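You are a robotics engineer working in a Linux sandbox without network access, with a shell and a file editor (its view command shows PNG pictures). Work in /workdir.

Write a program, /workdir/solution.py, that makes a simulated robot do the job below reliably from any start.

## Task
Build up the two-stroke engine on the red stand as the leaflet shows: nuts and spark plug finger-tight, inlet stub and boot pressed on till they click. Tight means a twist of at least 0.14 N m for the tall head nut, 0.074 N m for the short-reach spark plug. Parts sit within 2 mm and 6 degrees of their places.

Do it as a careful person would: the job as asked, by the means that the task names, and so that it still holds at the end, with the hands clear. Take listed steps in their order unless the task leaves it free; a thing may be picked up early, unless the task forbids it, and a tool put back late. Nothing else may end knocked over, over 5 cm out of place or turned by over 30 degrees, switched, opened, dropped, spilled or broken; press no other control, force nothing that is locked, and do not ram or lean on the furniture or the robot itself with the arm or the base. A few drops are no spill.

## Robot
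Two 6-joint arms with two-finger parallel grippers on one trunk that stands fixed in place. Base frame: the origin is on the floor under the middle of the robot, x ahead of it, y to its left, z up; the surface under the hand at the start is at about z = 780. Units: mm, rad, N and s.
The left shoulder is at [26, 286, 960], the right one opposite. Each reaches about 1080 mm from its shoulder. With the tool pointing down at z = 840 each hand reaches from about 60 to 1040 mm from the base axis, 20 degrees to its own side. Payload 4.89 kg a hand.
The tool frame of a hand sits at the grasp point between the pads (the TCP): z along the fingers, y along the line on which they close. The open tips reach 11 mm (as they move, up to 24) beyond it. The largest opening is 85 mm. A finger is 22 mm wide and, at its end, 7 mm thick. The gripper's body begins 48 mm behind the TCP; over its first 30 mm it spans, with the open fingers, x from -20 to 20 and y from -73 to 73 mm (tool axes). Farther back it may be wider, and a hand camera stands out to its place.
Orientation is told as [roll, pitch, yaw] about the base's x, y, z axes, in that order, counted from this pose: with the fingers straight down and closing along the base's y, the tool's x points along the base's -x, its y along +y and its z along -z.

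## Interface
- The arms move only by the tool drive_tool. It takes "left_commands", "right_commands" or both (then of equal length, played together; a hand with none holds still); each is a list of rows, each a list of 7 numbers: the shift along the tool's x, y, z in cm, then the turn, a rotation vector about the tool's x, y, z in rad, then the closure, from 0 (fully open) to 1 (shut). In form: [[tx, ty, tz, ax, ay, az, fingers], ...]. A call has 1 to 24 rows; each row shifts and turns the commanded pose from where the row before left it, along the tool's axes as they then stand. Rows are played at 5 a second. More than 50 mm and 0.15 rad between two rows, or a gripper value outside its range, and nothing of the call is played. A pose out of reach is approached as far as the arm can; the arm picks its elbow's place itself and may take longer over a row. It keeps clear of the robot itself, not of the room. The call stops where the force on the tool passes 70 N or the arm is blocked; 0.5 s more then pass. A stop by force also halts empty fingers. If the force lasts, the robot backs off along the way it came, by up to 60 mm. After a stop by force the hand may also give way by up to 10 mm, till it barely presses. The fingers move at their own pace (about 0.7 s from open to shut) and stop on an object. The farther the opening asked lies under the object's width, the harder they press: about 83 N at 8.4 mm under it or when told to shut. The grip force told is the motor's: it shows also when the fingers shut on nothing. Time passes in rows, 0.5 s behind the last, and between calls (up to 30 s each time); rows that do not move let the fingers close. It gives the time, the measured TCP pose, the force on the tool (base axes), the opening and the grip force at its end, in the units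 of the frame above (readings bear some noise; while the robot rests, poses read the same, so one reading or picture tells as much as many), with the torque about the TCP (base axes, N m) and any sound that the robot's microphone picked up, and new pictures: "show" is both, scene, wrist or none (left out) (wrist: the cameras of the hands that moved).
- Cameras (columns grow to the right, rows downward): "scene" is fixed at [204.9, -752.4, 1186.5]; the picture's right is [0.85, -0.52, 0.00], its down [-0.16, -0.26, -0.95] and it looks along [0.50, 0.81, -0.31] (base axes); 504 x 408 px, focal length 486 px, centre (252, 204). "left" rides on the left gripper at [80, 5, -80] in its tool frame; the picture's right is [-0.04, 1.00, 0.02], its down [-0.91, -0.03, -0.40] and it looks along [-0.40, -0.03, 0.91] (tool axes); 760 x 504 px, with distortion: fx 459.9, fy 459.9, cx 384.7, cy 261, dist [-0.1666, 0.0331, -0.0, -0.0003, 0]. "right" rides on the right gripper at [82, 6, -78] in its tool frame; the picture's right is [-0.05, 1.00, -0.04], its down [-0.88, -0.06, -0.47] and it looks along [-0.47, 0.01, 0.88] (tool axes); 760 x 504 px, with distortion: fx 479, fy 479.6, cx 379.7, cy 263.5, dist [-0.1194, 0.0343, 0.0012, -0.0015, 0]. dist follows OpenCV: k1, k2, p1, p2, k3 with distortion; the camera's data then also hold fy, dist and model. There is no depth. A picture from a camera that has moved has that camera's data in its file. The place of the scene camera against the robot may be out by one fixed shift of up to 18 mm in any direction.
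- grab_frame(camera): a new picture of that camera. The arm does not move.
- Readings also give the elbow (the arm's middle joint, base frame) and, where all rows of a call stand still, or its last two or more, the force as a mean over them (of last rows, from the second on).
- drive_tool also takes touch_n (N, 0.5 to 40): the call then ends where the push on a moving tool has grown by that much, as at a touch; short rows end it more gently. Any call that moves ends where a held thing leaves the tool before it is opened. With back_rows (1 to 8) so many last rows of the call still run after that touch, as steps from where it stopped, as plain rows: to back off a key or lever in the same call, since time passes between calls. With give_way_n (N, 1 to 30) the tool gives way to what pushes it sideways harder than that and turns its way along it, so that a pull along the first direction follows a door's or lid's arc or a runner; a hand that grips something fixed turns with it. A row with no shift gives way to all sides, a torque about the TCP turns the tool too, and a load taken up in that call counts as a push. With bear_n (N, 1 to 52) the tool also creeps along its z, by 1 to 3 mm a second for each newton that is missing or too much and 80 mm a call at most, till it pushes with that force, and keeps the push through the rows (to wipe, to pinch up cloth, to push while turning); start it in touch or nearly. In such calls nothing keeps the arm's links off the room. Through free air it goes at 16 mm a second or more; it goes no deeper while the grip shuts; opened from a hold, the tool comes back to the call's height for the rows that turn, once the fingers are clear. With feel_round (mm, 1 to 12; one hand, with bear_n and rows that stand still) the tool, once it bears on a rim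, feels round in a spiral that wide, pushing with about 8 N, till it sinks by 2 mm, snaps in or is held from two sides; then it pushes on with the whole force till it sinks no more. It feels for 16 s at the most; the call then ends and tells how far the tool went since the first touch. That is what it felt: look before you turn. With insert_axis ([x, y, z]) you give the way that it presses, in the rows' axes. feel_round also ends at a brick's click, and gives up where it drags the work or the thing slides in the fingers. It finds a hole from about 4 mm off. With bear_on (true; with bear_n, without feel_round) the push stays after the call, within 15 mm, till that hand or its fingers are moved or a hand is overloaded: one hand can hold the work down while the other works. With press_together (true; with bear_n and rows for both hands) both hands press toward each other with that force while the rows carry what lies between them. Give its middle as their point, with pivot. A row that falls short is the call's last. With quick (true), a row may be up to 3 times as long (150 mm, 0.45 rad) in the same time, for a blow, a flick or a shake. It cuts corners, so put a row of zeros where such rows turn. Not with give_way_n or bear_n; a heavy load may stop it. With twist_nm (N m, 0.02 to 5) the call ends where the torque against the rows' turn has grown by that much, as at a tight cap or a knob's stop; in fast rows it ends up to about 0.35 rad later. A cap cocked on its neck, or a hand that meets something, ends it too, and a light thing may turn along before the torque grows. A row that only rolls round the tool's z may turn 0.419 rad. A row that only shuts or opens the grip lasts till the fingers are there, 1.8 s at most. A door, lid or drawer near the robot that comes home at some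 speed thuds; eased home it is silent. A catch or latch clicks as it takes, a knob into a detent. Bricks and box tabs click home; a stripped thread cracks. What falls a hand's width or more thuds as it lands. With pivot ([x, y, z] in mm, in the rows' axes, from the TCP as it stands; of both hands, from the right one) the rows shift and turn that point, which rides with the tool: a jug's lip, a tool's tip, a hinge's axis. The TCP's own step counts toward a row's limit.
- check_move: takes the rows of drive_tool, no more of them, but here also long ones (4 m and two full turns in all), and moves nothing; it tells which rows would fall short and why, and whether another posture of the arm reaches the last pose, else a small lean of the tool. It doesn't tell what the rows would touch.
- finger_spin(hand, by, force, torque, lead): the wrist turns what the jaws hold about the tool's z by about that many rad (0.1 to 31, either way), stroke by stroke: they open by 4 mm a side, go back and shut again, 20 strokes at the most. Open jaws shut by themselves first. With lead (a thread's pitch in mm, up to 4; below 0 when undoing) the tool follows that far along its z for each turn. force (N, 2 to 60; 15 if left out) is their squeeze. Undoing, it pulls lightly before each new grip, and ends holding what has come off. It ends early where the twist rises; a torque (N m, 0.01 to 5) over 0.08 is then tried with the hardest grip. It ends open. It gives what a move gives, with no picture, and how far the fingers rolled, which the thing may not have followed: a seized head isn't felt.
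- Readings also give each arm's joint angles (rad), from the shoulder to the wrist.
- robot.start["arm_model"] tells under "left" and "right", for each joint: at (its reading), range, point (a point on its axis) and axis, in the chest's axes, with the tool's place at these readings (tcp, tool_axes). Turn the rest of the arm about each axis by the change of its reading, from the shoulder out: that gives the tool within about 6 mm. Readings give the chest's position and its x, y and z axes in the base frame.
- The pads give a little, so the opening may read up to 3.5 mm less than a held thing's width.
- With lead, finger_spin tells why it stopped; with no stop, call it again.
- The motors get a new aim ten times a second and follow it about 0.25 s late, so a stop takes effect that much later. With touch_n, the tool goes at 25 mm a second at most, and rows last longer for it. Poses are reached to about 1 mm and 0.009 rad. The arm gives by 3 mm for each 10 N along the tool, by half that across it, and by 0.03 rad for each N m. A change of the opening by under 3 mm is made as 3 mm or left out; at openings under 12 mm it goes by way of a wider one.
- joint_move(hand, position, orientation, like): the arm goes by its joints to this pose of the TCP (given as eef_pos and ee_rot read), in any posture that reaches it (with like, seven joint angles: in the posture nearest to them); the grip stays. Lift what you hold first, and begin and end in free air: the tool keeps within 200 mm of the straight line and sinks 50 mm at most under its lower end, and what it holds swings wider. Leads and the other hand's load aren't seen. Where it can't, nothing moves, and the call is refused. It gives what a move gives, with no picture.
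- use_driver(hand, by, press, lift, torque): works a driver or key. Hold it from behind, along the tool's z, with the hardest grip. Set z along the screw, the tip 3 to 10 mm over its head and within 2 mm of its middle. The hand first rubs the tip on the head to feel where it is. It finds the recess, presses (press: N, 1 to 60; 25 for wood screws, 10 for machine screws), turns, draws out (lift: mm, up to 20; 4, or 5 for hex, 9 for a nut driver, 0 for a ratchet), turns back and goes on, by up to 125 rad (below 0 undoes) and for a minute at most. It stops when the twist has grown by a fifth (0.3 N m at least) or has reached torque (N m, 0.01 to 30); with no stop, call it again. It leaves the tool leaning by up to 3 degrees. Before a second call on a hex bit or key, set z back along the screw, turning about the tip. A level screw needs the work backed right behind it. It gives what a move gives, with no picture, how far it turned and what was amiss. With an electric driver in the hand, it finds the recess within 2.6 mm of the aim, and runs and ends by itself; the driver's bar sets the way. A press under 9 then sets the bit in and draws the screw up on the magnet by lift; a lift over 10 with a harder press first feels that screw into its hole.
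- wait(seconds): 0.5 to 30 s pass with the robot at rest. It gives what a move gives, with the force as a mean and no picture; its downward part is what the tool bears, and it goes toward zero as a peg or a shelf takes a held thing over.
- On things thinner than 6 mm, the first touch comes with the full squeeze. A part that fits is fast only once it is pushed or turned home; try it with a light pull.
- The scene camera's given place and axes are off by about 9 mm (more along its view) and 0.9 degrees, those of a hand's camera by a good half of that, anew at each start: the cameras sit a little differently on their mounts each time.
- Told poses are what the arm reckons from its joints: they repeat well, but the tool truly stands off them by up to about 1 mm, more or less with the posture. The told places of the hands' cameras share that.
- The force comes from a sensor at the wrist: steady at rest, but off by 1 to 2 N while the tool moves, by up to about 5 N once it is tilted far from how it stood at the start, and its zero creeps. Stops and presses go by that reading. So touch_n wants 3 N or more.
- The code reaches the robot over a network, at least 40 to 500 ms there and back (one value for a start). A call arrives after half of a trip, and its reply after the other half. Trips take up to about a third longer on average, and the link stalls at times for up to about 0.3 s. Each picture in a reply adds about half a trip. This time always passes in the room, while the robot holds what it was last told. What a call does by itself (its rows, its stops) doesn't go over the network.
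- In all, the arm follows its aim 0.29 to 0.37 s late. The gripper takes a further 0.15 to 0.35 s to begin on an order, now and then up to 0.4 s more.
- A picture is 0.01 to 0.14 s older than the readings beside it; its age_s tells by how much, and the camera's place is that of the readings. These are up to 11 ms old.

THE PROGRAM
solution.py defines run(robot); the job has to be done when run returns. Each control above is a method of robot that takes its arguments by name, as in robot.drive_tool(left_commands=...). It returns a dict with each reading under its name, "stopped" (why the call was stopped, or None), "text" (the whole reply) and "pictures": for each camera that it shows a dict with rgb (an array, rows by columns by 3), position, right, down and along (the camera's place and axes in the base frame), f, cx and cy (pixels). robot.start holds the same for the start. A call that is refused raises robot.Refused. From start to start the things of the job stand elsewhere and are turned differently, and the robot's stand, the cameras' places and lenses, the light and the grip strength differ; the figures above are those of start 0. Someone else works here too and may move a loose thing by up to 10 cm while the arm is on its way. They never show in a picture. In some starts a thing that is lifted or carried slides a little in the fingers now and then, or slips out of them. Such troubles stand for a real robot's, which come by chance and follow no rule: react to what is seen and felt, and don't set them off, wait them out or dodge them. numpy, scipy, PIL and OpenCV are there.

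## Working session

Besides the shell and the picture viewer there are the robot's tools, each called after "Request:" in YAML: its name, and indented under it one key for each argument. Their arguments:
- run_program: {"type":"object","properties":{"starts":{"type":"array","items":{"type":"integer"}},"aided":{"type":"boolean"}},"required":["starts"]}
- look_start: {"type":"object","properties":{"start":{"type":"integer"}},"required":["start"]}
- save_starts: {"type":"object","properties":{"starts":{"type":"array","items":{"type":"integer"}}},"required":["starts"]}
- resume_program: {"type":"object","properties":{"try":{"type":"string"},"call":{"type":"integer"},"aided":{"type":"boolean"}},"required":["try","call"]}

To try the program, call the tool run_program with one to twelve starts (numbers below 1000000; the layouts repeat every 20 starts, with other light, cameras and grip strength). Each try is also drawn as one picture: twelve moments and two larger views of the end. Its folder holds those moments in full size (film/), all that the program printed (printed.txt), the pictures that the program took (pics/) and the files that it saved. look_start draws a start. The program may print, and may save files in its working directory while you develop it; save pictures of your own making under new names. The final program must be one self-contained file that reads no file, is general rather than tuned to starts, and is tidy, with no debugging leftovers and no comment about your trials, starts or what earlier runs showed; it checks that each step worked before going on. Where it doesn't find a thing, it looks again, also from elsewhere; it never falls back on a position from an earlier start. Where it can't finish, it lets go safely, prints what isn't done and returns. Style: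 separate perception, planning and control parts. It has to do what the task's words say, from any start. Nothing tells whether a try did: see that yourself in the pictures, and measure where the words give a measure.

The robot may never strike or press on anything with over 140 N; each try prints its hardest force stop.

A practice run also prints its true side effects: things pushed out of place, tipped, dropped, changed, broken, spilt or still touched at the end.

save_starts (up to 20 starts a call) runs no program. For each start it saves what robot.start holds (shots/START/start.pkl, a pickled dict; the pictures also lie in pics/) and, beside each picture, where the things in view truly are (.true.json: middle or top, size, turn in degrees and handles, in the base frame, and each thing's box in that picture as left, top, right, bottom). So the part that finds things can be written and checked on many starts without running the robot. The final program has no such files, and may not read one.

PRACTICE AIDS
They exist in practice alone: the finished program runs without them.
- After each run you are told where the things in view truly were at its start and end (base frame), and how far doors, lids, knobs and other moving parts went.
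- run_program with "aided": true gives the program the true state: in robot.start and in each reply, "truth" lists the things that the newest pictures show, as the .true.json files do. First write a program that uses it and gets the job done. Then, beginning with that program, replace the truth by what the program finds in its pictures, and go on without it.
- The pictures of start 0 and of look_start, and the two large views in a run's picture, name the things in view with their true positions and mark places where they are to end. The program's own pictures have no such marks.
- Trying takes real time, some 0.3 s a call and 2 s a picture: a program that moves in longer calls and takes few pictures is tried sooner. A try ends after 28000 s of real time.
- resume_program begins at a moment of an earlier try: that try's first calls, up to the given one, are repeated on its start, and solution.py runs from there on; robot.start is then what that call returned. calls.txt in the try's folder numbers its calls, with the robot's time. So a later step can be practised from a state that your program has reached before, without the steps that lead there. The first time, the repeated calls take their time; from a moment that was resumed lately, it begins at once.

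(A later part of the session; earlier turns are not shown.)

```bash
cd /workdir && cat src/f_plan.py src/f_room.py src/f_steps.py
```

```text
# =====================================================================================
# Planning: what an arm can reach
# =====================================================================================

class Linkage:
    """The arm's geometry, for the posture with the elbow up in which it starts."""

    def __init__(self, model, chest):
        points, axes = np.array(model["point"], float), np.array(model["axis"], float)
        self.base = points[0] + chest
        self.offset = (points[6] - points[0]) @ axes[1]
        self.hand = abs((np.array(model["tcp"]) - points[5]) @ axes[6])
        self.wrist = abs((points[6] - points[5]) @ axes[5])
        self.span = norm(points[3] - points[0]) + norm(points[4] - points[3])

    def neutral(self, p, axis):
        """The tool's axes with the last joint at zero, the normal of the arm's plane and the forearm's end."""
        centre = p - self.hand * axis
        out = (centre - self.base) * FLAT
        normal = turn_z(heading(out) - np.arcsin(np.clip(self.offset / norm(out), -1, 1)))[:, 1]
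        x = unit(np.cross(normal, axis))
        return np.array([x, np.cross(axis, x), axis]).T, normal, centre + self.wrist * x - self.offset * normal

    def roll(self, pose):
        return heading(self.neutral(pose.p, pose.axis)[0].T @ pose.R[:, 0])

    def reaches(self, pose):
        _, normal, forearm_end = self.neutral(pose.p, pose.axis)
        return (168 < norm(forearm_end - self.base) < self.span - 4 and abs(normal @ pose.axis) < 0.85
                and abs(self.roll(pose)) < 2.9)

    def knuckles(self, pose):
        """Points on the housings of the three wrist joints."""
        _, normal, forearm_end = self.neutral(pose.p, pose.axis)
        middles = np.array([pose.p - self.hand * pose.axis, forearm_end + self.offset * normal, forearm_end])
        return (middles[:, None] + 62 * unit(list(product((-1, 0, 1), repeat=3)))).reshape(-1, 3)

    def strain(self, pose):
        """A small cost for poses near the joints' limits."""
        _, normal, forearm_end = self.neutral(pose.p, pose.axis)
        stretch = max(0.0, norm(forearm_end - self.base) - self.span + 60) / 30
        return 0.03 * self.roll(pose) ** 2 + 2 * (normal @ pose.axis) ** 4 + stretch ** 2

    def between(self, start, goal, step):
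        """Poses along a straight line on which the last joint turns within its range."""
        swing = turn_vector(turn_between(start.axis, goal.axis))
        first, last = self.roll(start), self.roll(goal)
        count = int(np.ceil(max(norm(goal.p - start.p) / step, np.hypot(norm(swing), last - first) / 0.12, 1)))
        poses = []
        for share in np.arange(1, count + 1) / count:
            p = start.p + share * (goal.p - start.p)
            axes = self.neutral(p, turn(share * swing) @ start.axis)[0]
            poses.append(Pose(p, axes @ turn_z(first + share * (last - first))))
        return poses


# =====================================================================================
# Planning: room for the hand
# =====================================================================================

class Relief:
    """The heights of all that stands on the bench, on a square grid round a centre."""

    def __init__(self, table_z, bodies, centre, cell, known=None, cells=1200):
        self.cell, self.origin = cell, centre[:2] - cell * cells / 2
        heights = np.full((cells, cells), table_z, np.float32)
        for corners in sorted((pose(c) for shape, pose in bodies for c in shape.corners), key=lambda c: c[:, 2].max()):
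            self._fill(heights, corners, corners[:, 2].max())
        if known is not None:
            # Away from the ground that has been looked over, tall things may stand.
            away = cv2.distanceTransform(self._fill(np.ones((cells, cells), np.uint8), known, 0), cv2.DIST_L2, 3)
            heights = np.maximum(heights, np.float32(table_z) + np.clip(2 * (away * cell - 90), 0, 300))
        self._grown = {0: heights}

    def _fill(self, image, points, value):
        outline = np.round((points[:, :2] - self.origin) / self.cell * 16).astype(np.int32)
        return cv2.fillConvexPoly(image, cv2.convexHull(outline), float(value), shift=4)

    def heights(self, points, margin=0):
        """The height under each point, with every outline grown (or shrunk) by the margin."""
        if margin not in self._grown:
            size = 2 * round(abs(margin) / self.cell) + 1
            form = cv2.MORPH_ELLIPSE if size < 60 else cv2.MORPH_RECT
            reshape = cv2.dilate if margin > 0 else cv2.erode
            self._grown[margin] = reshape(self._grown[0], cv2.getStructuringElement(form, (size, size)))
        heights = self._grown[margin]
        columns, rows = np.clip(np.round((points[:, :2] - self.origin) / self.cell), 0, len(heights) - 1).astype(int).T
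        return heights[rows, columns]

    def rise(self, points, margin=0):
        """How far the points would have to be raised to be clear."""
        return float(np.max(self.heights(points, margin) - points[:, 2]))


def box_points(low, high, spacing):
    points = np.array(list(product(*(np.linspace(a, b, int((b - a) / spacing) + 2) for a, b in zip(low, high)))))
    return points[(np.isclose(points, low) | np.isclose(points, high)).any(1)]


@lru_cache(maxsize=None)
def hand_points(width):
    """Points on the gripper and its camera, in the tool's frame."""
    finger = np.vstack([box_points((-half, near, back), (half, far, tip), spacing)
                        for (half, near, far, back, tip), spacing in zip(finger_boxes(width), (2, 2.5, 4, 4))])
    bevel = np.abs(finger[:, 0]) + finger[:, 2] > tip_reach(width) + 9.4
    body = [np.c_[disc(78, sides=60), np.full(60, z)] for z in range(-80, -200, -8)]
    return np.vstack([finger[~bevel], finger[~bevel] * [1, -1, 1], *body, box_points((40, -22, -120), (66, 22, -92), 4),
                      box_points((64, -24, -115), (108, 28, -66), 4)])


def arm_points(linkage, pose, width):
    return np.vstack([pose(hand_points(round(width))), linkage.knuckles(pose)])


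def route(linkage, relief, start, goal, width, carried=np.zeros((0, 3))):
    """Poses that lead up, across and down to the goal, well over all that stands in between."""
    ends = [Pose(at_height(pose.p, max(start.p[2], goal.p[2])), pose.R) for pose in (start, goal)]
    rise = max(relief.rise(np.vstack([arm_points(linkage, pose, width), pose(carried)]), 16)
               for pose in [ends[0], *linkage.between(*ends, 15.0)])
    return [pose.shifted(UP * max(0.0, rise + 18)) for pose in ends] + [goal]


def viewpoints(linkage, camera, target, distance, angles):
    """Tool poses within reach that turn the camera on the target. Each pair of angles is a yaw and a lean."""
    outward = heading(target - linkage.base)
    for yaw, lean in angles:
        R = tool_axes(outward + yaw, lean)
        pose = Pose(target - R @ camera(unit([0, -0.12, 1]) * distance), R)
        if linkage.reaches(pose):
            yield pose


def upright_over(place, width, linkage, relief):
    """The pose with the fingers straight down at this place that leaves the hand the most room."""
    poses = filter(linkage.reaches, (Pose(place, tool_axes(yaw)) for yaw in np.arange(0, 6.2, 0.26)))
    return min(poses, key=lambda pose: max(0.0, relief.rise(arm_points(linkage, pose, width), 10)) + linkage.strain(pose))


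# =====================================================================================
# Planning: the leaflet's steps, and how to take each part to its seat
# =====================================================================================

@dataclass(eq=False)
class Step:
    """One part to be put on. Heights are those of the part's foot over its seat."""
    kind: Kind
    seat: tuple                 # in the engine's frame
    meets: float                # height at which it meets the stud, spigot or hole that guides it
    rests: float = 0.0          # height at which it stays till it is pressed or turned home
    may_fall: float = 0.0       # how far it may slide down by itself, where the fingers can't follow
    on: Kind = CRANKCASE        # the part that centres it
    pitch: float = 0.0          # of its thread
    torque: float = 0.0         # N m; well over the least that counts as tight
    clicks: bool = False


STEPS = [
    Step(REED, (INLET[0], 0, 55), 25, may_fall=12),
    Step(STUB, (INLET[0], 0, 84), 11, rests=1.3, on=REED, clicks=True),
    *[Step(DOWEL, (x, y, 87), 103, may_fall=90) for x, y in STUDS[:2]],
    Step(BASE_GASKET, (0, 0, 92), 98, may_fall=40),
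    Step(BARREL, (0, 0, 80.2), 96.8),
    Step(HEAD_GASKET, (0, 0, 159.2), 30.8, may_fall=8),
    Step(HEAD, (0, 0, 160.4), 29.6),
    *[Step(WASHER, (x, y, 178.4), 11.6, may_fall=9.5) for x, y in STUDS],
    *[Step(NUT, (x, y, 180), 10, rests=5.4, pitch=1.0, torque=0.26) for x, y in STUDS],
    Step(PLUG, (0, 0, 161.3), 10.3, rests=7.4, on=HEAD, pitch=1.25, torque=0.16),
    Step(BOOT, (0, 0, 201), 21.3, rests=1.6, on=PLUG, clicks=True),
]


@dataclass(frozen=True)
class Grip:
    """A way to hold a part, told by a spot on its axis (or in its wall) that comes between the pads."""
    width: float
    angle: float                # between the fingers and the axis; the camera is on the low side if above 0
    height: float               # of the spot over the part's foot
    past: float                 # how far the tips go past the spot
    aside: float                # how far the spot lies toward the camera
    cost: float
    sides: int = 24             # from how many sides round the axis it can be taken
    wall: float = 0.0           # the spot's distance from the axis
    endwise: bool = False       # whether the pads press on the part's two ends


def grips(width, angles, heights, pasts, asides=(0,), cost=0.0, wall=0.0, **rest):
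    """Every mix of these choices, with the camera on either side. Later choices cost more."""
    found = []
    for choice in product(*map(enumerate, (angles, heights, pasts, asides))):
        ranks, (angle, height, past, aside) = zip(*choice)
        for sign in (1, -1):
            extra = 0.5 * sum(ranks) + 0.3 * (sign * angle < 0)
            found.append(Grip(width, sign * angle, height, past, sign * aside, cost + extra, wall=sign * wall, **rest))


ACROSS = np.pi / 2
GRIPS = {
    REED: grips(21.7, [0], [33], [2.5]) + grips(21.7, [0.6, 1.0], [35], [3.5], [7], 1.0)
    + grips(46, [0, 0.6, 0.9, 1.25, 2.0], [27], [4], [0, 7], 1.5, sides=2),
    STUB: grips(30.6, [0], [17, 24], [5], [0, 6]) + grips(30.6, [0.5, 0.85, 1.1], [22], [4], cost=1.0)
    + grips(30.6, [ACROSS, 2.3], [16], [4], cost=2.0) + grips(32, [ACROSS], [16], [0], cost=2.0, endwise=True),
    DOWEL: grips(9.9, [0.5], [10.5, 11.5], [2.5], [4, 7]) + grips(9.9, [0], [9, 12], [3], [0, 7], 1.0)
    + grips(9.9, [1.25, ACROSS], [9], [1.5], cost=1.0) + grips(14, [ACROSS], [7], [1], [0, 7], 2.0, endwise=True),
    BASE_GASKET: grips(76, [0], [0], [3.5], sides=4) + grips(76, [0.25], [0], [4.5], cost=1.5, sides=4),
    BARREL: grips(24.4, [0], [59], [4], sides=4, wall=29.8) + grips(24.4, [0.3], [66], [4], cost=1.5, sides=4, wall=29.8),
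    HEAD_GASKET: grips(76, [0], [0], [3], sides=4) + grips(76, [0.25], [0], [4], cost=1.0, sides=4),
    HEAD: grips(22.9, [0], [17], [4], sides=2, wall=30.8) + grips(22.9, [0.3], [19], [4], cost=1.5, sides=2, wall=30.8),
    WASHER: grips(15, [0], [0], [2], [0, 4, 7]) + grips(15, [0], [0], [0], cost=3.0),
    NUT: grips(14, [0, 0.5], [14], [5, 2], [0, 7]) + grips(14, [1.25, 1.07], [10, 13, 15.5], [1.5])
    + grips(14, [ACROSS], [10], [1.5], [0, 8, -8, 13, -13], 1.0) + grips(14, [2.07, 2.3], [7], [1], cost=1.5)
    + grips(20, [ACROSS], [10], [1, -2.5], [0, 7], 1.5, endwise=True),
    PLUG: grips(12.4, [0], [46], [6]) + grips(12.4, [1.07, 0.85, 1.25], [42, 47], [4, 1.5])
    + grips(12.4, [ACROSS], [40], [2], [0, 8], 1.5) + grips(23, [ACROSS], [22], [3], [0, 7, -7], 2.0)
    + grips(61, [ACROSS], [30.5], [3], [0, 7], 3.0, endwise=True),
    BOOT: grips(19, [0], [38], [6]) + grips(19, [1.07, 0.85, 1.25], [33, 37], [4, 1.5])
    + grips(20.6, [ACROSS, 2.07, 2.3], [20, 10, 32], [3], cost=1.5) + grips(44, [ACROSS], [22], [2], [0, 7], 2.0, endwise=True),
}
SQUEEZE = {STUB: 6, BOOT: 5, HEAD_GASKET: 3, BARREL: 12, HEAD: 12, REED: 7, DOWEL: 8, WASHER: 7, NUT: 8, PLUG: 8}
CRAMP = {7: 0.0, 4: 0.3, 2.5: 0.8, 1.5: 2.0, 0.5: 5.0, 0: 9.0, -1.5: 20.0}   # cost of having so many mm to spare


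@dataclass
class Grasp:
    grip: Grip
    held: Pose                  # the part in the tool's frame
    cost: float
    opening: float = OPEN

    @property
    def width(self):
        return self.grip.width * self.held.scale

    def tool_at(self, part):
        tool = part @ self.held.inverse()
        return Pose(tool.p, tool.R)


@dataclass
class Placing:
    part: Pose
    fall: float                 # how far over that pose the fingers have to let go
    cost: float


@dataclass
class Transfer:
    cost: float = np.inf
    thing: Thing = None
    grasp: Grasp = None
    placing: Placing = None
    to_seat: bool = True


def cheapest(options, default=None):
    return min(options, key=lambda option: option.cost, default=default)


def by_cost(options):
    return sorted(options, key=lambda option: option.cost)


def grasps(thing):
    """The ways to grip the thing from above with the fingers closing about level, the best first."""
    pose, found = thing.pose, []
    for grip in GRIPS[thing.kind]:
        first = heading(pose.R[2]) if grip.sides > 4 else 0.0
        for k in range(grip.sides):
            R = tool_axes(first + 2 * np.pi * k / grip.sides, grip.angle) @ turn_z(ACROSS * grip.endwise)
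            _, closing, down = (pose.R @ R)[2]
            if abs(closing) < 0.36 and down < -0.6:
                spot = (UP * grip.height + grip.wall * R[:, 1]) * pose.scale
                tool = Pose(spot - R @ [grip.aside, 0, tip_reach(grip.width * pose.scale) - grip.past], R)
                cost = grip.cost + 12 * abs(closing) + 3 * (1 + down) * grip.endwise
                found.append(Grasp(grip, replace(tool.inverse(), scale=pose.scale), cost))
    return by_cost(found)


def with_room(grasp, thing, linkage, relief):
    """The grasp with the opening that fits where the thing lies, and what that costs; None if there is no room."""
    tool, found = grasp.tool_at(thing.pose), []
    if linkage.reaches(tool):
        shut = arm_points(linkage, tool, grasp.width)
        for gap, extra in ((8, 0.0), (4, 0.8)):
            opening = min(grasp.width + gap, OPEN)
            points = arm_points(linkage, tool, opening)
            for margin, cramp in CRAMP.items():
                if relief.rise(points, margin) < 0.6 and relief.rise(shut, min(margin, 0)) < 0.6:
                    found.append(replace(grasp, opening=opening, cost=grasp.cost + extra + cramp + linkage.strain(tool)))
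                    break
    return cheapest(found)


def placings(grasp, poses, may_fall, linkage, relief):
    """Those of the poses to which the part can be taken when it is held so."""
    for pose in poses:
        tool = grasp.tool_at(pose)
        above = tool.shifted(UP * (relief.heights(pose.p[None], 40)[0] + 15 - pose.p[2]))
        if linkage.reaches(tool) and linkage.reaches(above):
            points = arm_points(linkage, tool, min(grasp.width + 7, OPEN))
            strain = linkage.strain(above) + 10 * max(0.0, tool.axis[2] + 0.4)
            for margin in (7, 4, 2.5, 1.5):
                fall = max(0.0, relief.rise(points, margin))
                if fall <= may_fall + 0.6:
                    yield Placing(pose, fall, CRAMP[margin] + 0.12 * fall + strain)


def turned_about(pose, middle, count):
    """The pose, turned in so many even steps about the upright through a point."""
    turns = [turn_z(2 * np.pi * k / count) for k in range(count)]
    return [Pose(middle - R @ middle, R) @ pose for R in turns]


class Planner:
    """Chooses, for one step and one arm, which thing to take, how, and where to."""

    def __init__(self, bench, step, linkage):
        self.bench, self.step, self.linkage = bench, step, linkage
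        seat = bench.seat(step).shifted(UP * step.rests * bench.engine.scale)
        self.seats = turned_about(seat, seat.p, step.kind.folds or 24)
        self.relief = bench.relief(seat.p, 0.5)
        self._placings = {}

    def placing(self, grasp):
        return cheapest(placings(grasp, self.seats, self.step.may_fall * self.bench.engine.scale, self.linkage, self.relief))

    def direct(self, thing, relief):
        """The best way to take the thing straight to its seat."""
        best = Transfer()
        for grasp in grasps(thing):
            key = (grasp.grip, tuple(grasp.held.R[0].round(2)) if thing.kind.folds else None)
            if grasp.cost >= best.cost:
                break
            if key not in self._placings:
                self._placings[key] = self.placing(grasp)
            placing = self._placings[key]
            grasp = placing and grasp.cost + placing.cost < best.cost and with_room(grasp, thing, self.linkage, relief)
            if grasp and grasp.cost + placing.cost < best.cost:
                best = Transfer(grasp.cost + placing.cost, thing, grasp)
        return replace(best, placing=self.placing(best.grasp)) if best.grasp else best

    def detour(self, thing):
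        """The best way to move the thing to a free spot, from which it is easier to take."""
        kind, relief = thing.kind, self.bench.relief(thing.middle, 0.5, thing)
        options = by_cost(filter(None, (with_room(grasp, thing, self.linkage, relief) for grasp in grasps(thing))))
        tilt = min(np.radians(kind.tilts), key=lambda tilt: abs(tilt - thing.pose.tilt))
        moves = []
        for grasp, (spot, crowding) in product(options[:3], self.bench.free_spots(thing, 3)):
            side = grasp.held.R[2] if grasp.grip.angle else -thing.pose.R[2]
            rest = resting(kind, turn_y(tilt) @ turn_z(-heading(side)), thing.pose.scale).shifted(spot)
            ways = [cheapest(placings(grasp, [pose], 1.5, self.linkage, relief)) for pose in turned_about(rest, spot, 8)]
            moves += [Transfer(2.0 + grasp.cost + crowding + way.cost, thing, grasp, way, False) for way in ways if way]
        moves = by_cost(moves)[:16]
        if kind is self.step.kind:
            for move in moves:
                move.cost += self.direct(Thing(kind, move.placing.part), relief).cost
        return cheapest([Transfer(), *moves])

    def choose(self):
        things = [thing for thing in self.bench.loose if thing.kind is self.step.kind]
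        best = cheapest([self.direct(thing, self.bench.relief(thing.middle, 0.5, thing)) for thing in things], Transfer())
        for thing in things:
            if best.cost > 5 and len(thing.kind.tilts) > 1:
                best = cheapest([best, self.detour(thing)])
        for thing, other in product(things, self.bench.loose):
            if best.cost > 7 and 0 < norm(other.middle - thing.middle) < 70 and len(other.kind.tilts) > 1:
                best = cheapest([best, self.clearing(thing, other)])
        return best

    def clearing(self, thing, other):
        """Moves another thing out of the way of the one that is wanted."""
        freed = self.direct(thing, self.bench.relief(thing.middle, 0.5, thing, other))
        if freed.cost > 4.5:
            return Transfer()
        detour = self.detour(other)
        return replace(detour, cost=detour.cost + freed.cost)
```

```bash
cd /workdir && cat src/g_arm.py src/h_looks.py src/i_hands.py src/j_job.py
```

```text
# =====================================================================================
# Control: one arm
# =====================================================================================

class Setback(Exception):
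    """Something did not go as planned; it may be tried again."""


class Arm:
    def __init__(self, robot, side):
        self.robot, self.side = robot, side
        self.mount = Mount()
        self.linkage = Linkage(robot.start["arm_model"][side], robot.start["chest position"])
        self.reply = robot.start
        self.asked_width = min(self.width, OPEN)
        self.clicked = False
        view = View(robot.start["pictures"][side], self.mount)
        self.camera, self.focal = self.pose.inverse() @ view.pose, view.focal[0]

    def reading(self, name):
        return np.array(self.reply[f"{self.side}_{name}"], float)

    @property
    def pose(self):
        R = Rotation.from_euler("xyz", self.reading("ee_rot")).as_matrix() @ FINGERS_DOWN
        return Pose(self.reading("eef_pos"), R)

    @property
    def width(self):
        return float(self.reading("width"))

    @property
    def squeeze(self):
        return float(self.reading("finger_force"))

    @property
    def closure(self):
        return 1 - self.asked_width / OPEN

    def rows(self, start, goal, step=45.0, angle=0.14):
        """Rows that carry the tool along a straight line."""
        spin, shift = turn_vector(start.R.T @ goal.R), goal.p - start.p
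        count = int(np.ceil(max(norm(shift) / step, norm(spin) / angle, 1)))
        return [[*((start.R @ turn(spin * k / count)).T @ shift / count / 10), *(spin / count), self.closure]
                for k in range(count)]

    def still(self, count):
        return [[0.0] * 6 + [self.closure]] * count

    def drive(self, rows, **options):
        """Plays the rows. Returns why they were stopped, or None."""
        for first in range(0, len(rows), 24):
            commands = np.array(rows[first:first + 24], float).tolist()
            self.reply = self.robot.drive_tool(**{f"{self.side}_commands": commands}, **options)
            self.clicked |= bool(re.search(r"heard:.*(snap|click)", self.reply["text"]))
            if self.reply["stopped"]:
                break
        return self.reply["stopped"]

    def move(self, goal, step=45.0, **options):
        return self.drive(self.rows(self.pose, goal, step), **options)

    def rise(self, by, step=25.0, **options):
        return self.move(self.pose.shifted(UP * by), step, **options)

    def settle(self, goal):
        """Goes to a pose close by, as exactly as the arm can."""
        for _ in range(4):
            self.move(goal, 15.0)
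            miss = goal.p - self.pose.p
            if norm(miss[:2]) < 0.35 and abs(miss[2]) < 1:
                return
        if norm(miss) > 2.5:
            raise Setback("the hand does not get to its place")

    def swing(self, goals, step=45.0):
        """Moves through free air, turning the hand the way that its last joint allows."""
        rows, at = [], self.pose
        for goal in goals:
            if norm(goal.p - at.p) + 100 * norm(turn_vector(goal.R.T @ at.R)) > 1 or goal is goals[-1]:
                for pose in self.linkage.between(at, goal, step):
                    rows += self.rows(at, pose, 49.0, 0.148)
                    at = pose
                rows += self.still(1)
        if self.drive(rows):
            raise Setback(self.reply["stopped"])

    def press(self, force, **options):
        """Bears straight down with this force."""
        self.drive(self.still(5), bear_n=force, insert_axis=(-UP @ self.pose.R).tolist(), **options)

    def roll(self, angle, lead=0.0, step=0.41, **options):
        """Turns about the tool's own axis, advancing by `lead` for each turn."""
        count = int(np.ceil(abs(angle) / step + 1e-6))
        row = [0, 0, lead * angle / (2 * np.pi) / count / 10, 0, 0, angle / count, self.closure]
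        return self.drive([row] * count, **options)

    def grip(self, width):
        self.asked_width = float(np.clip(width, 0, OPEN))
        self.drive(self.still(1))

    def grip_lightly(self, width):
        """Closes on a thing that buckles, a little further each time, till the pads just bear on it."""
        asked = width + 0.6
        for _ in range(30):
            self.grip(asked)
            if 1.2 < self.squeeze < 3.6:
                return
            asked += 0.25 if self.squeeze >= 3.6 else -0.2
            if asked < width - 3:
                break
            self.grip(asked + 5)
        raise Setback("the fingers get no light hold")

    def tighten(self, pitch, torque):
        """Turns what is between the fingers till it resists with this torque. Returns whether it did."""
        self.reply = self.robot.finger_spin(hand=self.side, by=4.0, force=25, torque=torque, lead=pitch)
        self.asked_width = min(self.width, OPEN)
        return "torque asked" in (self.reply["stopped"] or "")

    def picture(self):
        view = View(self.robot.grab_frame(camera=self.side)["pictures"][self.side], self.mount)
        mask_hand(view, self.pose, self.width)
        return view


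# =====================================================================================
# Control: getting about and looking
# =====================================================================================

ROUND_ENGINE = [(-1.3, 0.2), (0, 0.65), (0, -0.4), (1.3, 0.2), (0.6, 0.5), (0, 0.15), (-0.6, 0.5), (-0.9, 0.8), (0.9, 0.8)]
FROM_ABOVE = [(1.4, -0.1), (0, 0.2), (0, -0.9), (-1.4, -0.1), (-0.7, 0.1), (0.7, 0.1), (0, -0.3), (0, 0.5)]
CLOSE_PAIR = [(-0.7, 0.15), (0.7, 0.15), (0.6, 0.5), (-0.6, 0.5), (0, 0.6)]
SMALL_PARTS = {REED: 1, STUB: 1, DOWEL: 2, WASHER: 4, NUT: 4, PLUG: 1, BOOT: 1}
LARGE_PARTS = {BASE_GASKET: 1, BARREL: 1, HEAD_GASKET: 1, HEAD: 1}
TABLE_Z = 780.0                 # roughly; only for aiming the first pictures


class Unfinished(Exception):
    """The job cannot go on."""


class Scout:
    """Moves one hand at a time over the bench, and keeps what is known of the bench up to date."""

    def __init__(self, robot):
        self.arms = {side: Arm(robot, side) for side in ("left", "right")}
        self.arm, self.bench = self.arms["left"], None

    def use(self, side):
        """Goes on with this hand, with the other one out of its way."""
        if self.arm.side != side:
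            self.park()
            self.arm = self.arms[side]

    def park(self):
        self.go(Pose(self.arm.linkage.base * [1, 1.15, 1] + [270, 0, 290], tool_axes(0)))

    def go(self, goal, carried=np.zeros((0, 3))):
        arm = self.arm
        if self.bench is None:
            top = max(arm.pose.p[2], goal.p[2], TABLE_Z + 300)
            arm.swing([Pose(at_height(pose.p, top), pose.R) for pose in (arm.pose, goal)] + [goal])
        else:
            relief = self.bench.relief(self.bench.engine.p, 2.0)
            arm.swing(route(arm.linkage, relief, arm.pose, goal, arm.asked_width, carried), 32 if len(carried) else 45)

    def look(self, target, distance, angles, count):
        """Pictures of the target from the first so many of these angles that the hand can get to."""
        arm, views = self.arm, []
        arm.asked_width = OPEN
        relief = self.bench and self.bench.relief(self.bench.engine.p, 2.0)
        for pose in viewpoints(arm.linkage, arm.camera, target, distance, angles):
            if len(views) < count and not (relief and relief.rise(arm_points(arm.linkage, pose, OPEN), 16) > -10):
                self.go(pose)
                views.append(arm.picture())
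        return views

    def look_over(self, centre, count=4):
        return self.look(at_height(centre, self.bench.engine.p[2]), 0.72 * self.arm.focal, FROM_ABOVE, count)

    def survey(self):
        """Calibrates both hands' cameras and finds the engine, the boards and the parts."""
        self.use("right")
        rough = self.seek_engine()
        engine_views = self.look(rough(UP * 90), 310, ROUND_ENGINE, 5)
        calibrate(engine_views)
        self.bench = bench = Bench(find_engine(rough, engine_views).pose)
        tray, tray_views = self.seek_tray()
        tray_views += self.look_over(tray.pose.p)
        calibrate(engine_views + tray_views)
        engine = measure_engine([bench.engine], engine_views, 9)
        if engine.sureness < 1:
            raise Unfinished("the engine is not seen clearly")
        bench.engine = engine.pose
        guess = Pose(at_height(tray.pose.p, bench.engine.p[2]), tray.pose.R, bench.engine.scale)
        bench.boards[TRAY] = refine(TRAY, guess, tray_views, rise=0.0, tilt=0.0)
        self.note(thing for thing in bench.search(SMALL_PARTS, guess.p, 210, tray_views) if thing.sureness > 1)

    def survey_left(self):
        self.use("left")
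        bench = self.bench
        centre = bench.engine.p + [-30, 260, 0]
        views = self.look(centre, 0.95 * self.arm.focal, [(0, -0.3), (0, 0), (0, 0.3)], 1) + self.look_over(centre)
        calibrate(views + self.look(bench.engine(UP * 90), 310, ROUND_ENGINE, 4))
        self.note(thing for thing in bench.search(LARGE_PARTS, centre, (260, 190), views) if thing.sureness > 1)

    def note(self, things):
        self.bench.loose += things
        if RACK not in self.bench.boards and {BASE_GASKET, HEAD_GASKET} <= {thing.kind for thing in self.bench.loose}:
            self.bench.place_rack()

    def seek_engine(self):
        for x, y in ((600, 0), (450, 0), (750, 0), (600, -200), (600, 200)):
            for view in self.look(np.array([x, y, TABLE_Z]), 540, [(-0.5, 0.1), (0, 0.35)], 1):
                engine = spot_engine(view, TABLE_Z)
                if engine.sureness > 0.95:
                    return engine.pose
        raise Unfinished("the engine is not found")

    def seek_tray(self):
        for shift in ((-40, -260, 0), (-160, -260, 0), (80, -260, 0), (-40, -420, 0)):
            centre = self.bench.engine.p + shift
            views = self.look(centre, 0.95 * self.arm.focal, [(0, -0.3), (0, 0), (0, 0.3)], 1)
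            tray = views and self.bench.find_tray(centre, views)
            if tray and tray.sureness > 1:
                return tray, views
        raise Unfinished("the tray is not found")

    def seek(self, kind, hints):
        """Looks for one more thing of a kind: at the hinted places, then over the boards and round the engine."""
        bench = self.bench
        tray, engine = bench.boards[TRAY].pose.p, bench.engine.p
        home = tray if kind in SMALL_PARTS else engine + [-30, 260, 0]
        best = Thing(kind, bench.engine)
        for centre in [*hints, home, engine] + [home + [x, y, 0] for x in (-130, 130) for y in (-130, 130)]:
            best = best_of([best, *bench.search({kind: 1}, centre, 220, self.look_over(centre))])
            if best.sureness > 1.1:
                break
        if best.sureness < 0.8:
            raise Unfinished(f"the {kind.name} is not found")
        self.note([best])

    def inspect(self, step):
        """Looks at the step's seat. Returns the part's pose relative to the seat, or None if it isn't there."""
        bench = self.bench
        target = bench.seat(step)(UP * step.kind.height)
        views = self.look(target, 200, CLOSE_PAIR, 2)
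        bench.follow_engine(views, target, [(step.kind.shape, bench.seat(step))])
        seen = bench.on_seat(step, views)
        return bench.seat(step).inverse() @ seen.pose if seen.sureness > 0.72 else None


# =====================================================================================
# Control: handling the parts
# =====================================================================================

STROKE = 5.2                    # turn of the wrist in one stroke
SPIN_GRIPS = {NUT: (13.0, 9.0), PLUG: (12.4, 41.0)}   # width, and height of the fingertips over the part's foot
PRESS_OPENINGS = {STUB: 20.0, BOOT: 0.0}


class Moved(Setback):
    """The thing no longer lies as it did."""


@dataclass
class Load:
    """A thing in the fingers."""
    thing: Thing                # as it lay before
    grasp: Grasp
    upright: np.ndarray         # the room's axes in the tool's frame, as it was gripped

    @property
    def points(self):
        return self.grasp.held(self.thing.kind.shape.skin)


class Fitter(Scout):
    def __init__(self, robot):
        super().__init__(robot)
        self.load = None
        self.hints = []         # where a part that has got away may be

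    def take(self, thing, grasp):
        """Picks the thing up, after a last look from just above it."""
        arm, bench, kind = self.arm, self.bench, thing.kind
        tool = grasp.tool_at(thing.pose)
        clear = bench.relief(thing.middle, 1.0).rise(arm_points(arm.linkage, tool, grasp.width), 6)
        arm.asked_width = grasp.opening
        self.go(tool.shifted(UP * (clear + 14)))
        seen = look_again(thing, arm.picture(), bench.bodies([]))
        self.hints = [thing.middle]
        if seen.sureness < 0.7:
            bench.loose.remove(thing)
            raise Moved(f"the {kind.name} is gone from its place")
        thing.pose = seen.pose
        if norm(grasp.tool_at(thing.pose).p - tool.p) > 4:
            raise Moved(f"the {kind.name} has moved")
        tool = grasp.tool_at(thing.pose)
        arm.settle(tool.shifted(UP * (clear + 3)))
        for _ in range(2):
            if arm.pose.p[2] > tool.p[2] + 0.5:
                arm.move(tool, 4.0, touch_n=4)
        if arm.pose.p[2] > tool.p[2] + 2:
            raise Setback(f"the fingers don't get down to the {kind.name}")
        gripped = arm.pose
        if kind in SQUEEZE:
            arm.grip(grasp.width - SQUEEZE[kind])
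        else:
            arm.grip_lightly(grasp.width)
        bench.loose.remove(thing)
        if arm.squeeze < 1 or abs(arm.width - grasp.width) > (7 if kind in (STUB, BOOT) else 3):
            raise Setback(f"the fingers missed the {kind.name}")
        held = gripped.inverse() @ thing.pose
        held.p[1] = grasp.held.p[1]
        self.load = Load(thing, replace(grasp, held=held), gripped.R.T)
        arm.rise(clear + 15, 8.0)
        self.look_in_hand()

    def look_in_hand(self):
        """Sees how the load sits in the fingers now. Returns the picture."""
        arm, load = self.arm, self.load
        if arm.squeeze < 0.7:
            raise Setback(f"the {load.thing.kind.name} slipped out")
        view = arm.picture()
        seen = in_fingers(load.thing.kind, load.grasp.held, arm.pose, load.upright, view)
        if seen.sureness > 0.7 and load.thing.kind is not BOOT:
            load.grasp.held = seen.pose
        return view

    def let_go(self, rise):
        self.arm.grip(self.load.grasp.width + 7)
        self.load = None
        self.arm.rise(rise)

    def put_down(self, pose):
        """Sets the load down gently, so that it comes to rest in this pose."""
        arm, load = self.arm, self.load
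        tool = load.grasp.tool_at(pose)
        self.go(tool.shifted(UP * 20), load.points)
        arm.move(tool.shifted(-UP * 0.5), 3.0, touch_n=4)
        self.bench.loose.append(Thing(load.thing.kind, pose))
        self.let_go(30)

    def put_on(self, step, placing):
        """Carries the load over its seat, lines it up by sight, lowers it and lets go."""
        arm, bench, load = self.arm, self.bench, self.load
        scale = bench.engine.scale
        turned = Pose(UP * step.rests, bench.engine.R.T @ placing.part.R)
        meets = (step.meets - step.rests) * scale
        self.go(load.grasp.tool_at(placing.part).shifted(UP * (meets + 14)), load.points)
        view = self.look_in_hand()
        covers = [(step.kind.shape, arm.pose @ load.grasp.held)]
        bench.follow_engine([view], bench.seat(step)(UP * step.meets), covers, 0.3)
        home = load.grasp.tool_at(bench.seat(step) @ turned)
        arm.settle(home.shifted(UP * (meets + 2.5)))
        height = self.lower(home, meets, placing.fall)
        if step.kind is WASHER:
            self.look_in_hand()
            height = (arm.pose @ load.grasp.held).p[2] - bench.seat(step).p[2]
        if height > max(meets - 2.3, 1.6):
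            raise Setback(f"the {step.kind.name} does not go on")
        self.let_go(meets - height + 25)

    def lower(self, home, meets, fall):
        """Lowers the load toward the tool's home pose, feeling past what is in the way. Returns the height left."""
        arm = self.arm
        end = fall + 0.5 if fall > 0.6 else -1.5

        def height():
            return arm.pose.p[2] - home.p[2]

        for _ in range(12):
            entering = height() > meets - 4
            stopped = arm.rise((max(end, meets - 6) if entering else end) - height(), 2.0 if entering else 5.0, touch_n=4.5)
            before = height()
            if before < fall + 1.3 or (stopped and end > 0 and before < min(fall + 4, meets - 3)):
                break
            if stopped:
                arm.press(8)
                if height() > before - 1:
                    if before < min(3.5, meets - 3):
                        arm.press(22)
                    else:
                        arm.press(8, feel_round=3.5)
                    if height() > before - 1:
                        break
        return height()

    def press_home(self, step):
        """Presses on the part's top with the fingertips till it clicks."""
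        arm, seat = self.arm, self.bench.seat(step)
        arm.asked_width = PRESS_OPENINGS[step.kind] * seat.scale
        top = seat(UP * step.kind.height) + UP * tip_reach(arm.asked_width)
        tool = upright_over(top, arm.asked_width, arm.linkage, self.bench.relief(top, 1.0))
        self.go(tool.shifted(UP * (step.meets + 8)))
        arm.settle(tool.shifted(UP * (step.meets + 4)))
        arm.move(tool.shifted(-UP * 3), 4.0, touch_n=5)
        for force in (20, 38, 52):
            if not arm.clicked and arm.pose.p[2] > tool.p[2] - 2.5:
                arm.press(force)
        if not arm.clicked:
            arm.move(tool.shifted(-UP * 19), 2.0)
        arm.rise(30)
        if not arm.clicked:
            raise Setback(f"the {step.kind.name} did not click")

    def screw_home(self, step, height):
        """Runs the part down its thread from this height over its seat, and tightens it."""
        arm, seat = self.arm, self.bench.seat(step)
        width, tips = np.multiply(SPIN_GRIPS[step.kind], seat.scale)
        place = seat.p + UP * (tips + tip_reach(width))
        wound_back = Pose(place, arm.linkage.neutral(place, -UP)[0] @ turn_z(-STROKE / 2))
        arm.asked_width = width + 8
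        self.go(wound_back.shifted(UP * (height + step.kind.height - tips + 12)))
        arm.settle(wound_back.shifted(UP * (height + step.kind.height - tips + 5)))
        if arm.move(wound_back.shifted(UP * height), 4.0, touch_n=6):
            raise Setback(f"the fingers don't get round the {step.kind.name}")
        for _ in range(14):
            arm.settle(wound_back.shifted(UP * height))
            arm.grip(width - 5)
            if arm.squeeze < 3:
                raise Setback(f"the {step.kind.name} is not on its thread")
            snug = arm.roll(STROKE, step.pitch, twist_nm=0.12)
            arm.grip(width + 7)
            turned = arm.linkage.roll(arm.pose) + STROKE / 2
            height = max(0.0, height - step.pitch * turned / (2 * np.pi))
            arm.roll(STROKE / 2 - turned if snug else -turned)
            if snug and arm.tighten(step.pitch, step.torque):
                return arm.rise(step.kind.height - tips + 15)
            if snug:
                arm.roll(-STROKE / 2 - arm.linkage.roll(arm.pose))
        raise Setback(f"the {step.kind.name} does not get tight")

    def free_hand(self):
        """After a setback: lifts the hand clear, and puts back what it still holds."""
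        arm = self.arm
        if not self.load or arm.squeeze < 0.7:
            self.load, self.hints = None, [arm.pose.p]
            arm.grip(arm.width + 7)
        arm.rise(30, 10.0)
        if self.load:
            self.put_down(self.load.thing.pose)


# =====================================================================================
# The job
# =====================================================================================

def bring_part(fitter, step):
    """Takes one part of the step's kind to its seat, if need be by way of a free spot."""
    bench = fitter.bench
    for _ in range(8):
        if not any(thing.kind is step.kind for thing in bench.loose):
            fitter.seek(step.kind, fitter.hints)
        planner = Planner(bench, step, fitter.arm.linkage)
        transfer = planner.choose()
        if not transfer.thing:
            raise Unfinished(f"the fingers cannot get at the {step.kind.name}")
        try:
            fitter.take(transfer.thing, transfer.grasp)
        except Moved as news:
            print(f"  {news}")
            continue
        if transfer.to_seat:
            placing = planner.placing(fitter.load.grasp)
            return fitter.put_on(step, placing or transfer.placing)
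        fitter.put_down(transfer.placing.part)
    raise Setback(f"the {step.kind.name} could not be taken")


def carry_out(fitter, step):
    """Does one step of the leaflet, and sees that the part sits as it should."""
    fitter.use("right" if step.kind in SMALL_PARTS else "left")
    fitter.arm.clicked, fitter.hints = False, []
    offset = None
    for _ in range(4):
        fastened = False
        try:
            if offset is None:
                bring_part(fitter, step)
            if step.clicks:
                fitter.press_home(step)
            if step.pitch:
                fitter.screw_home(step, (offset.p[2] if offset else step.rests) * fitter.bench.engine.scale)
            fastened = True
        except Setback as setback:
            print(f"  {setback}")
            fitter.free_hand()
        offset = fitter.inspect(step)
        if offset and (fastened or not (step.clicks or step.pitch)):
            fitter.bench.fitted[step] = fitter.bench.engine.inverse() @ fitter.bench.seat(step) @ offset
            return
    raise Unfinished(f"the {step.kind.name} does not get onto its seat")


def run(robot):
    fitter = Fitter(robot)
    try:
        fitter.survey()
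        fitter.survey_left()
        for step in STEPS:
            carry_out(fitter, step)
            print(f"{step.kind.name}: on")
    except (Unfinished, Setback, robot.Refused) as reason:
        left = [step.kind.name for step in STEPS if not fitter.bench or step not in fitter.bench.fitted]
        print(f"Stopped: {reason}. Not done: {', '.join(left)}.")
    fitter.park()
```

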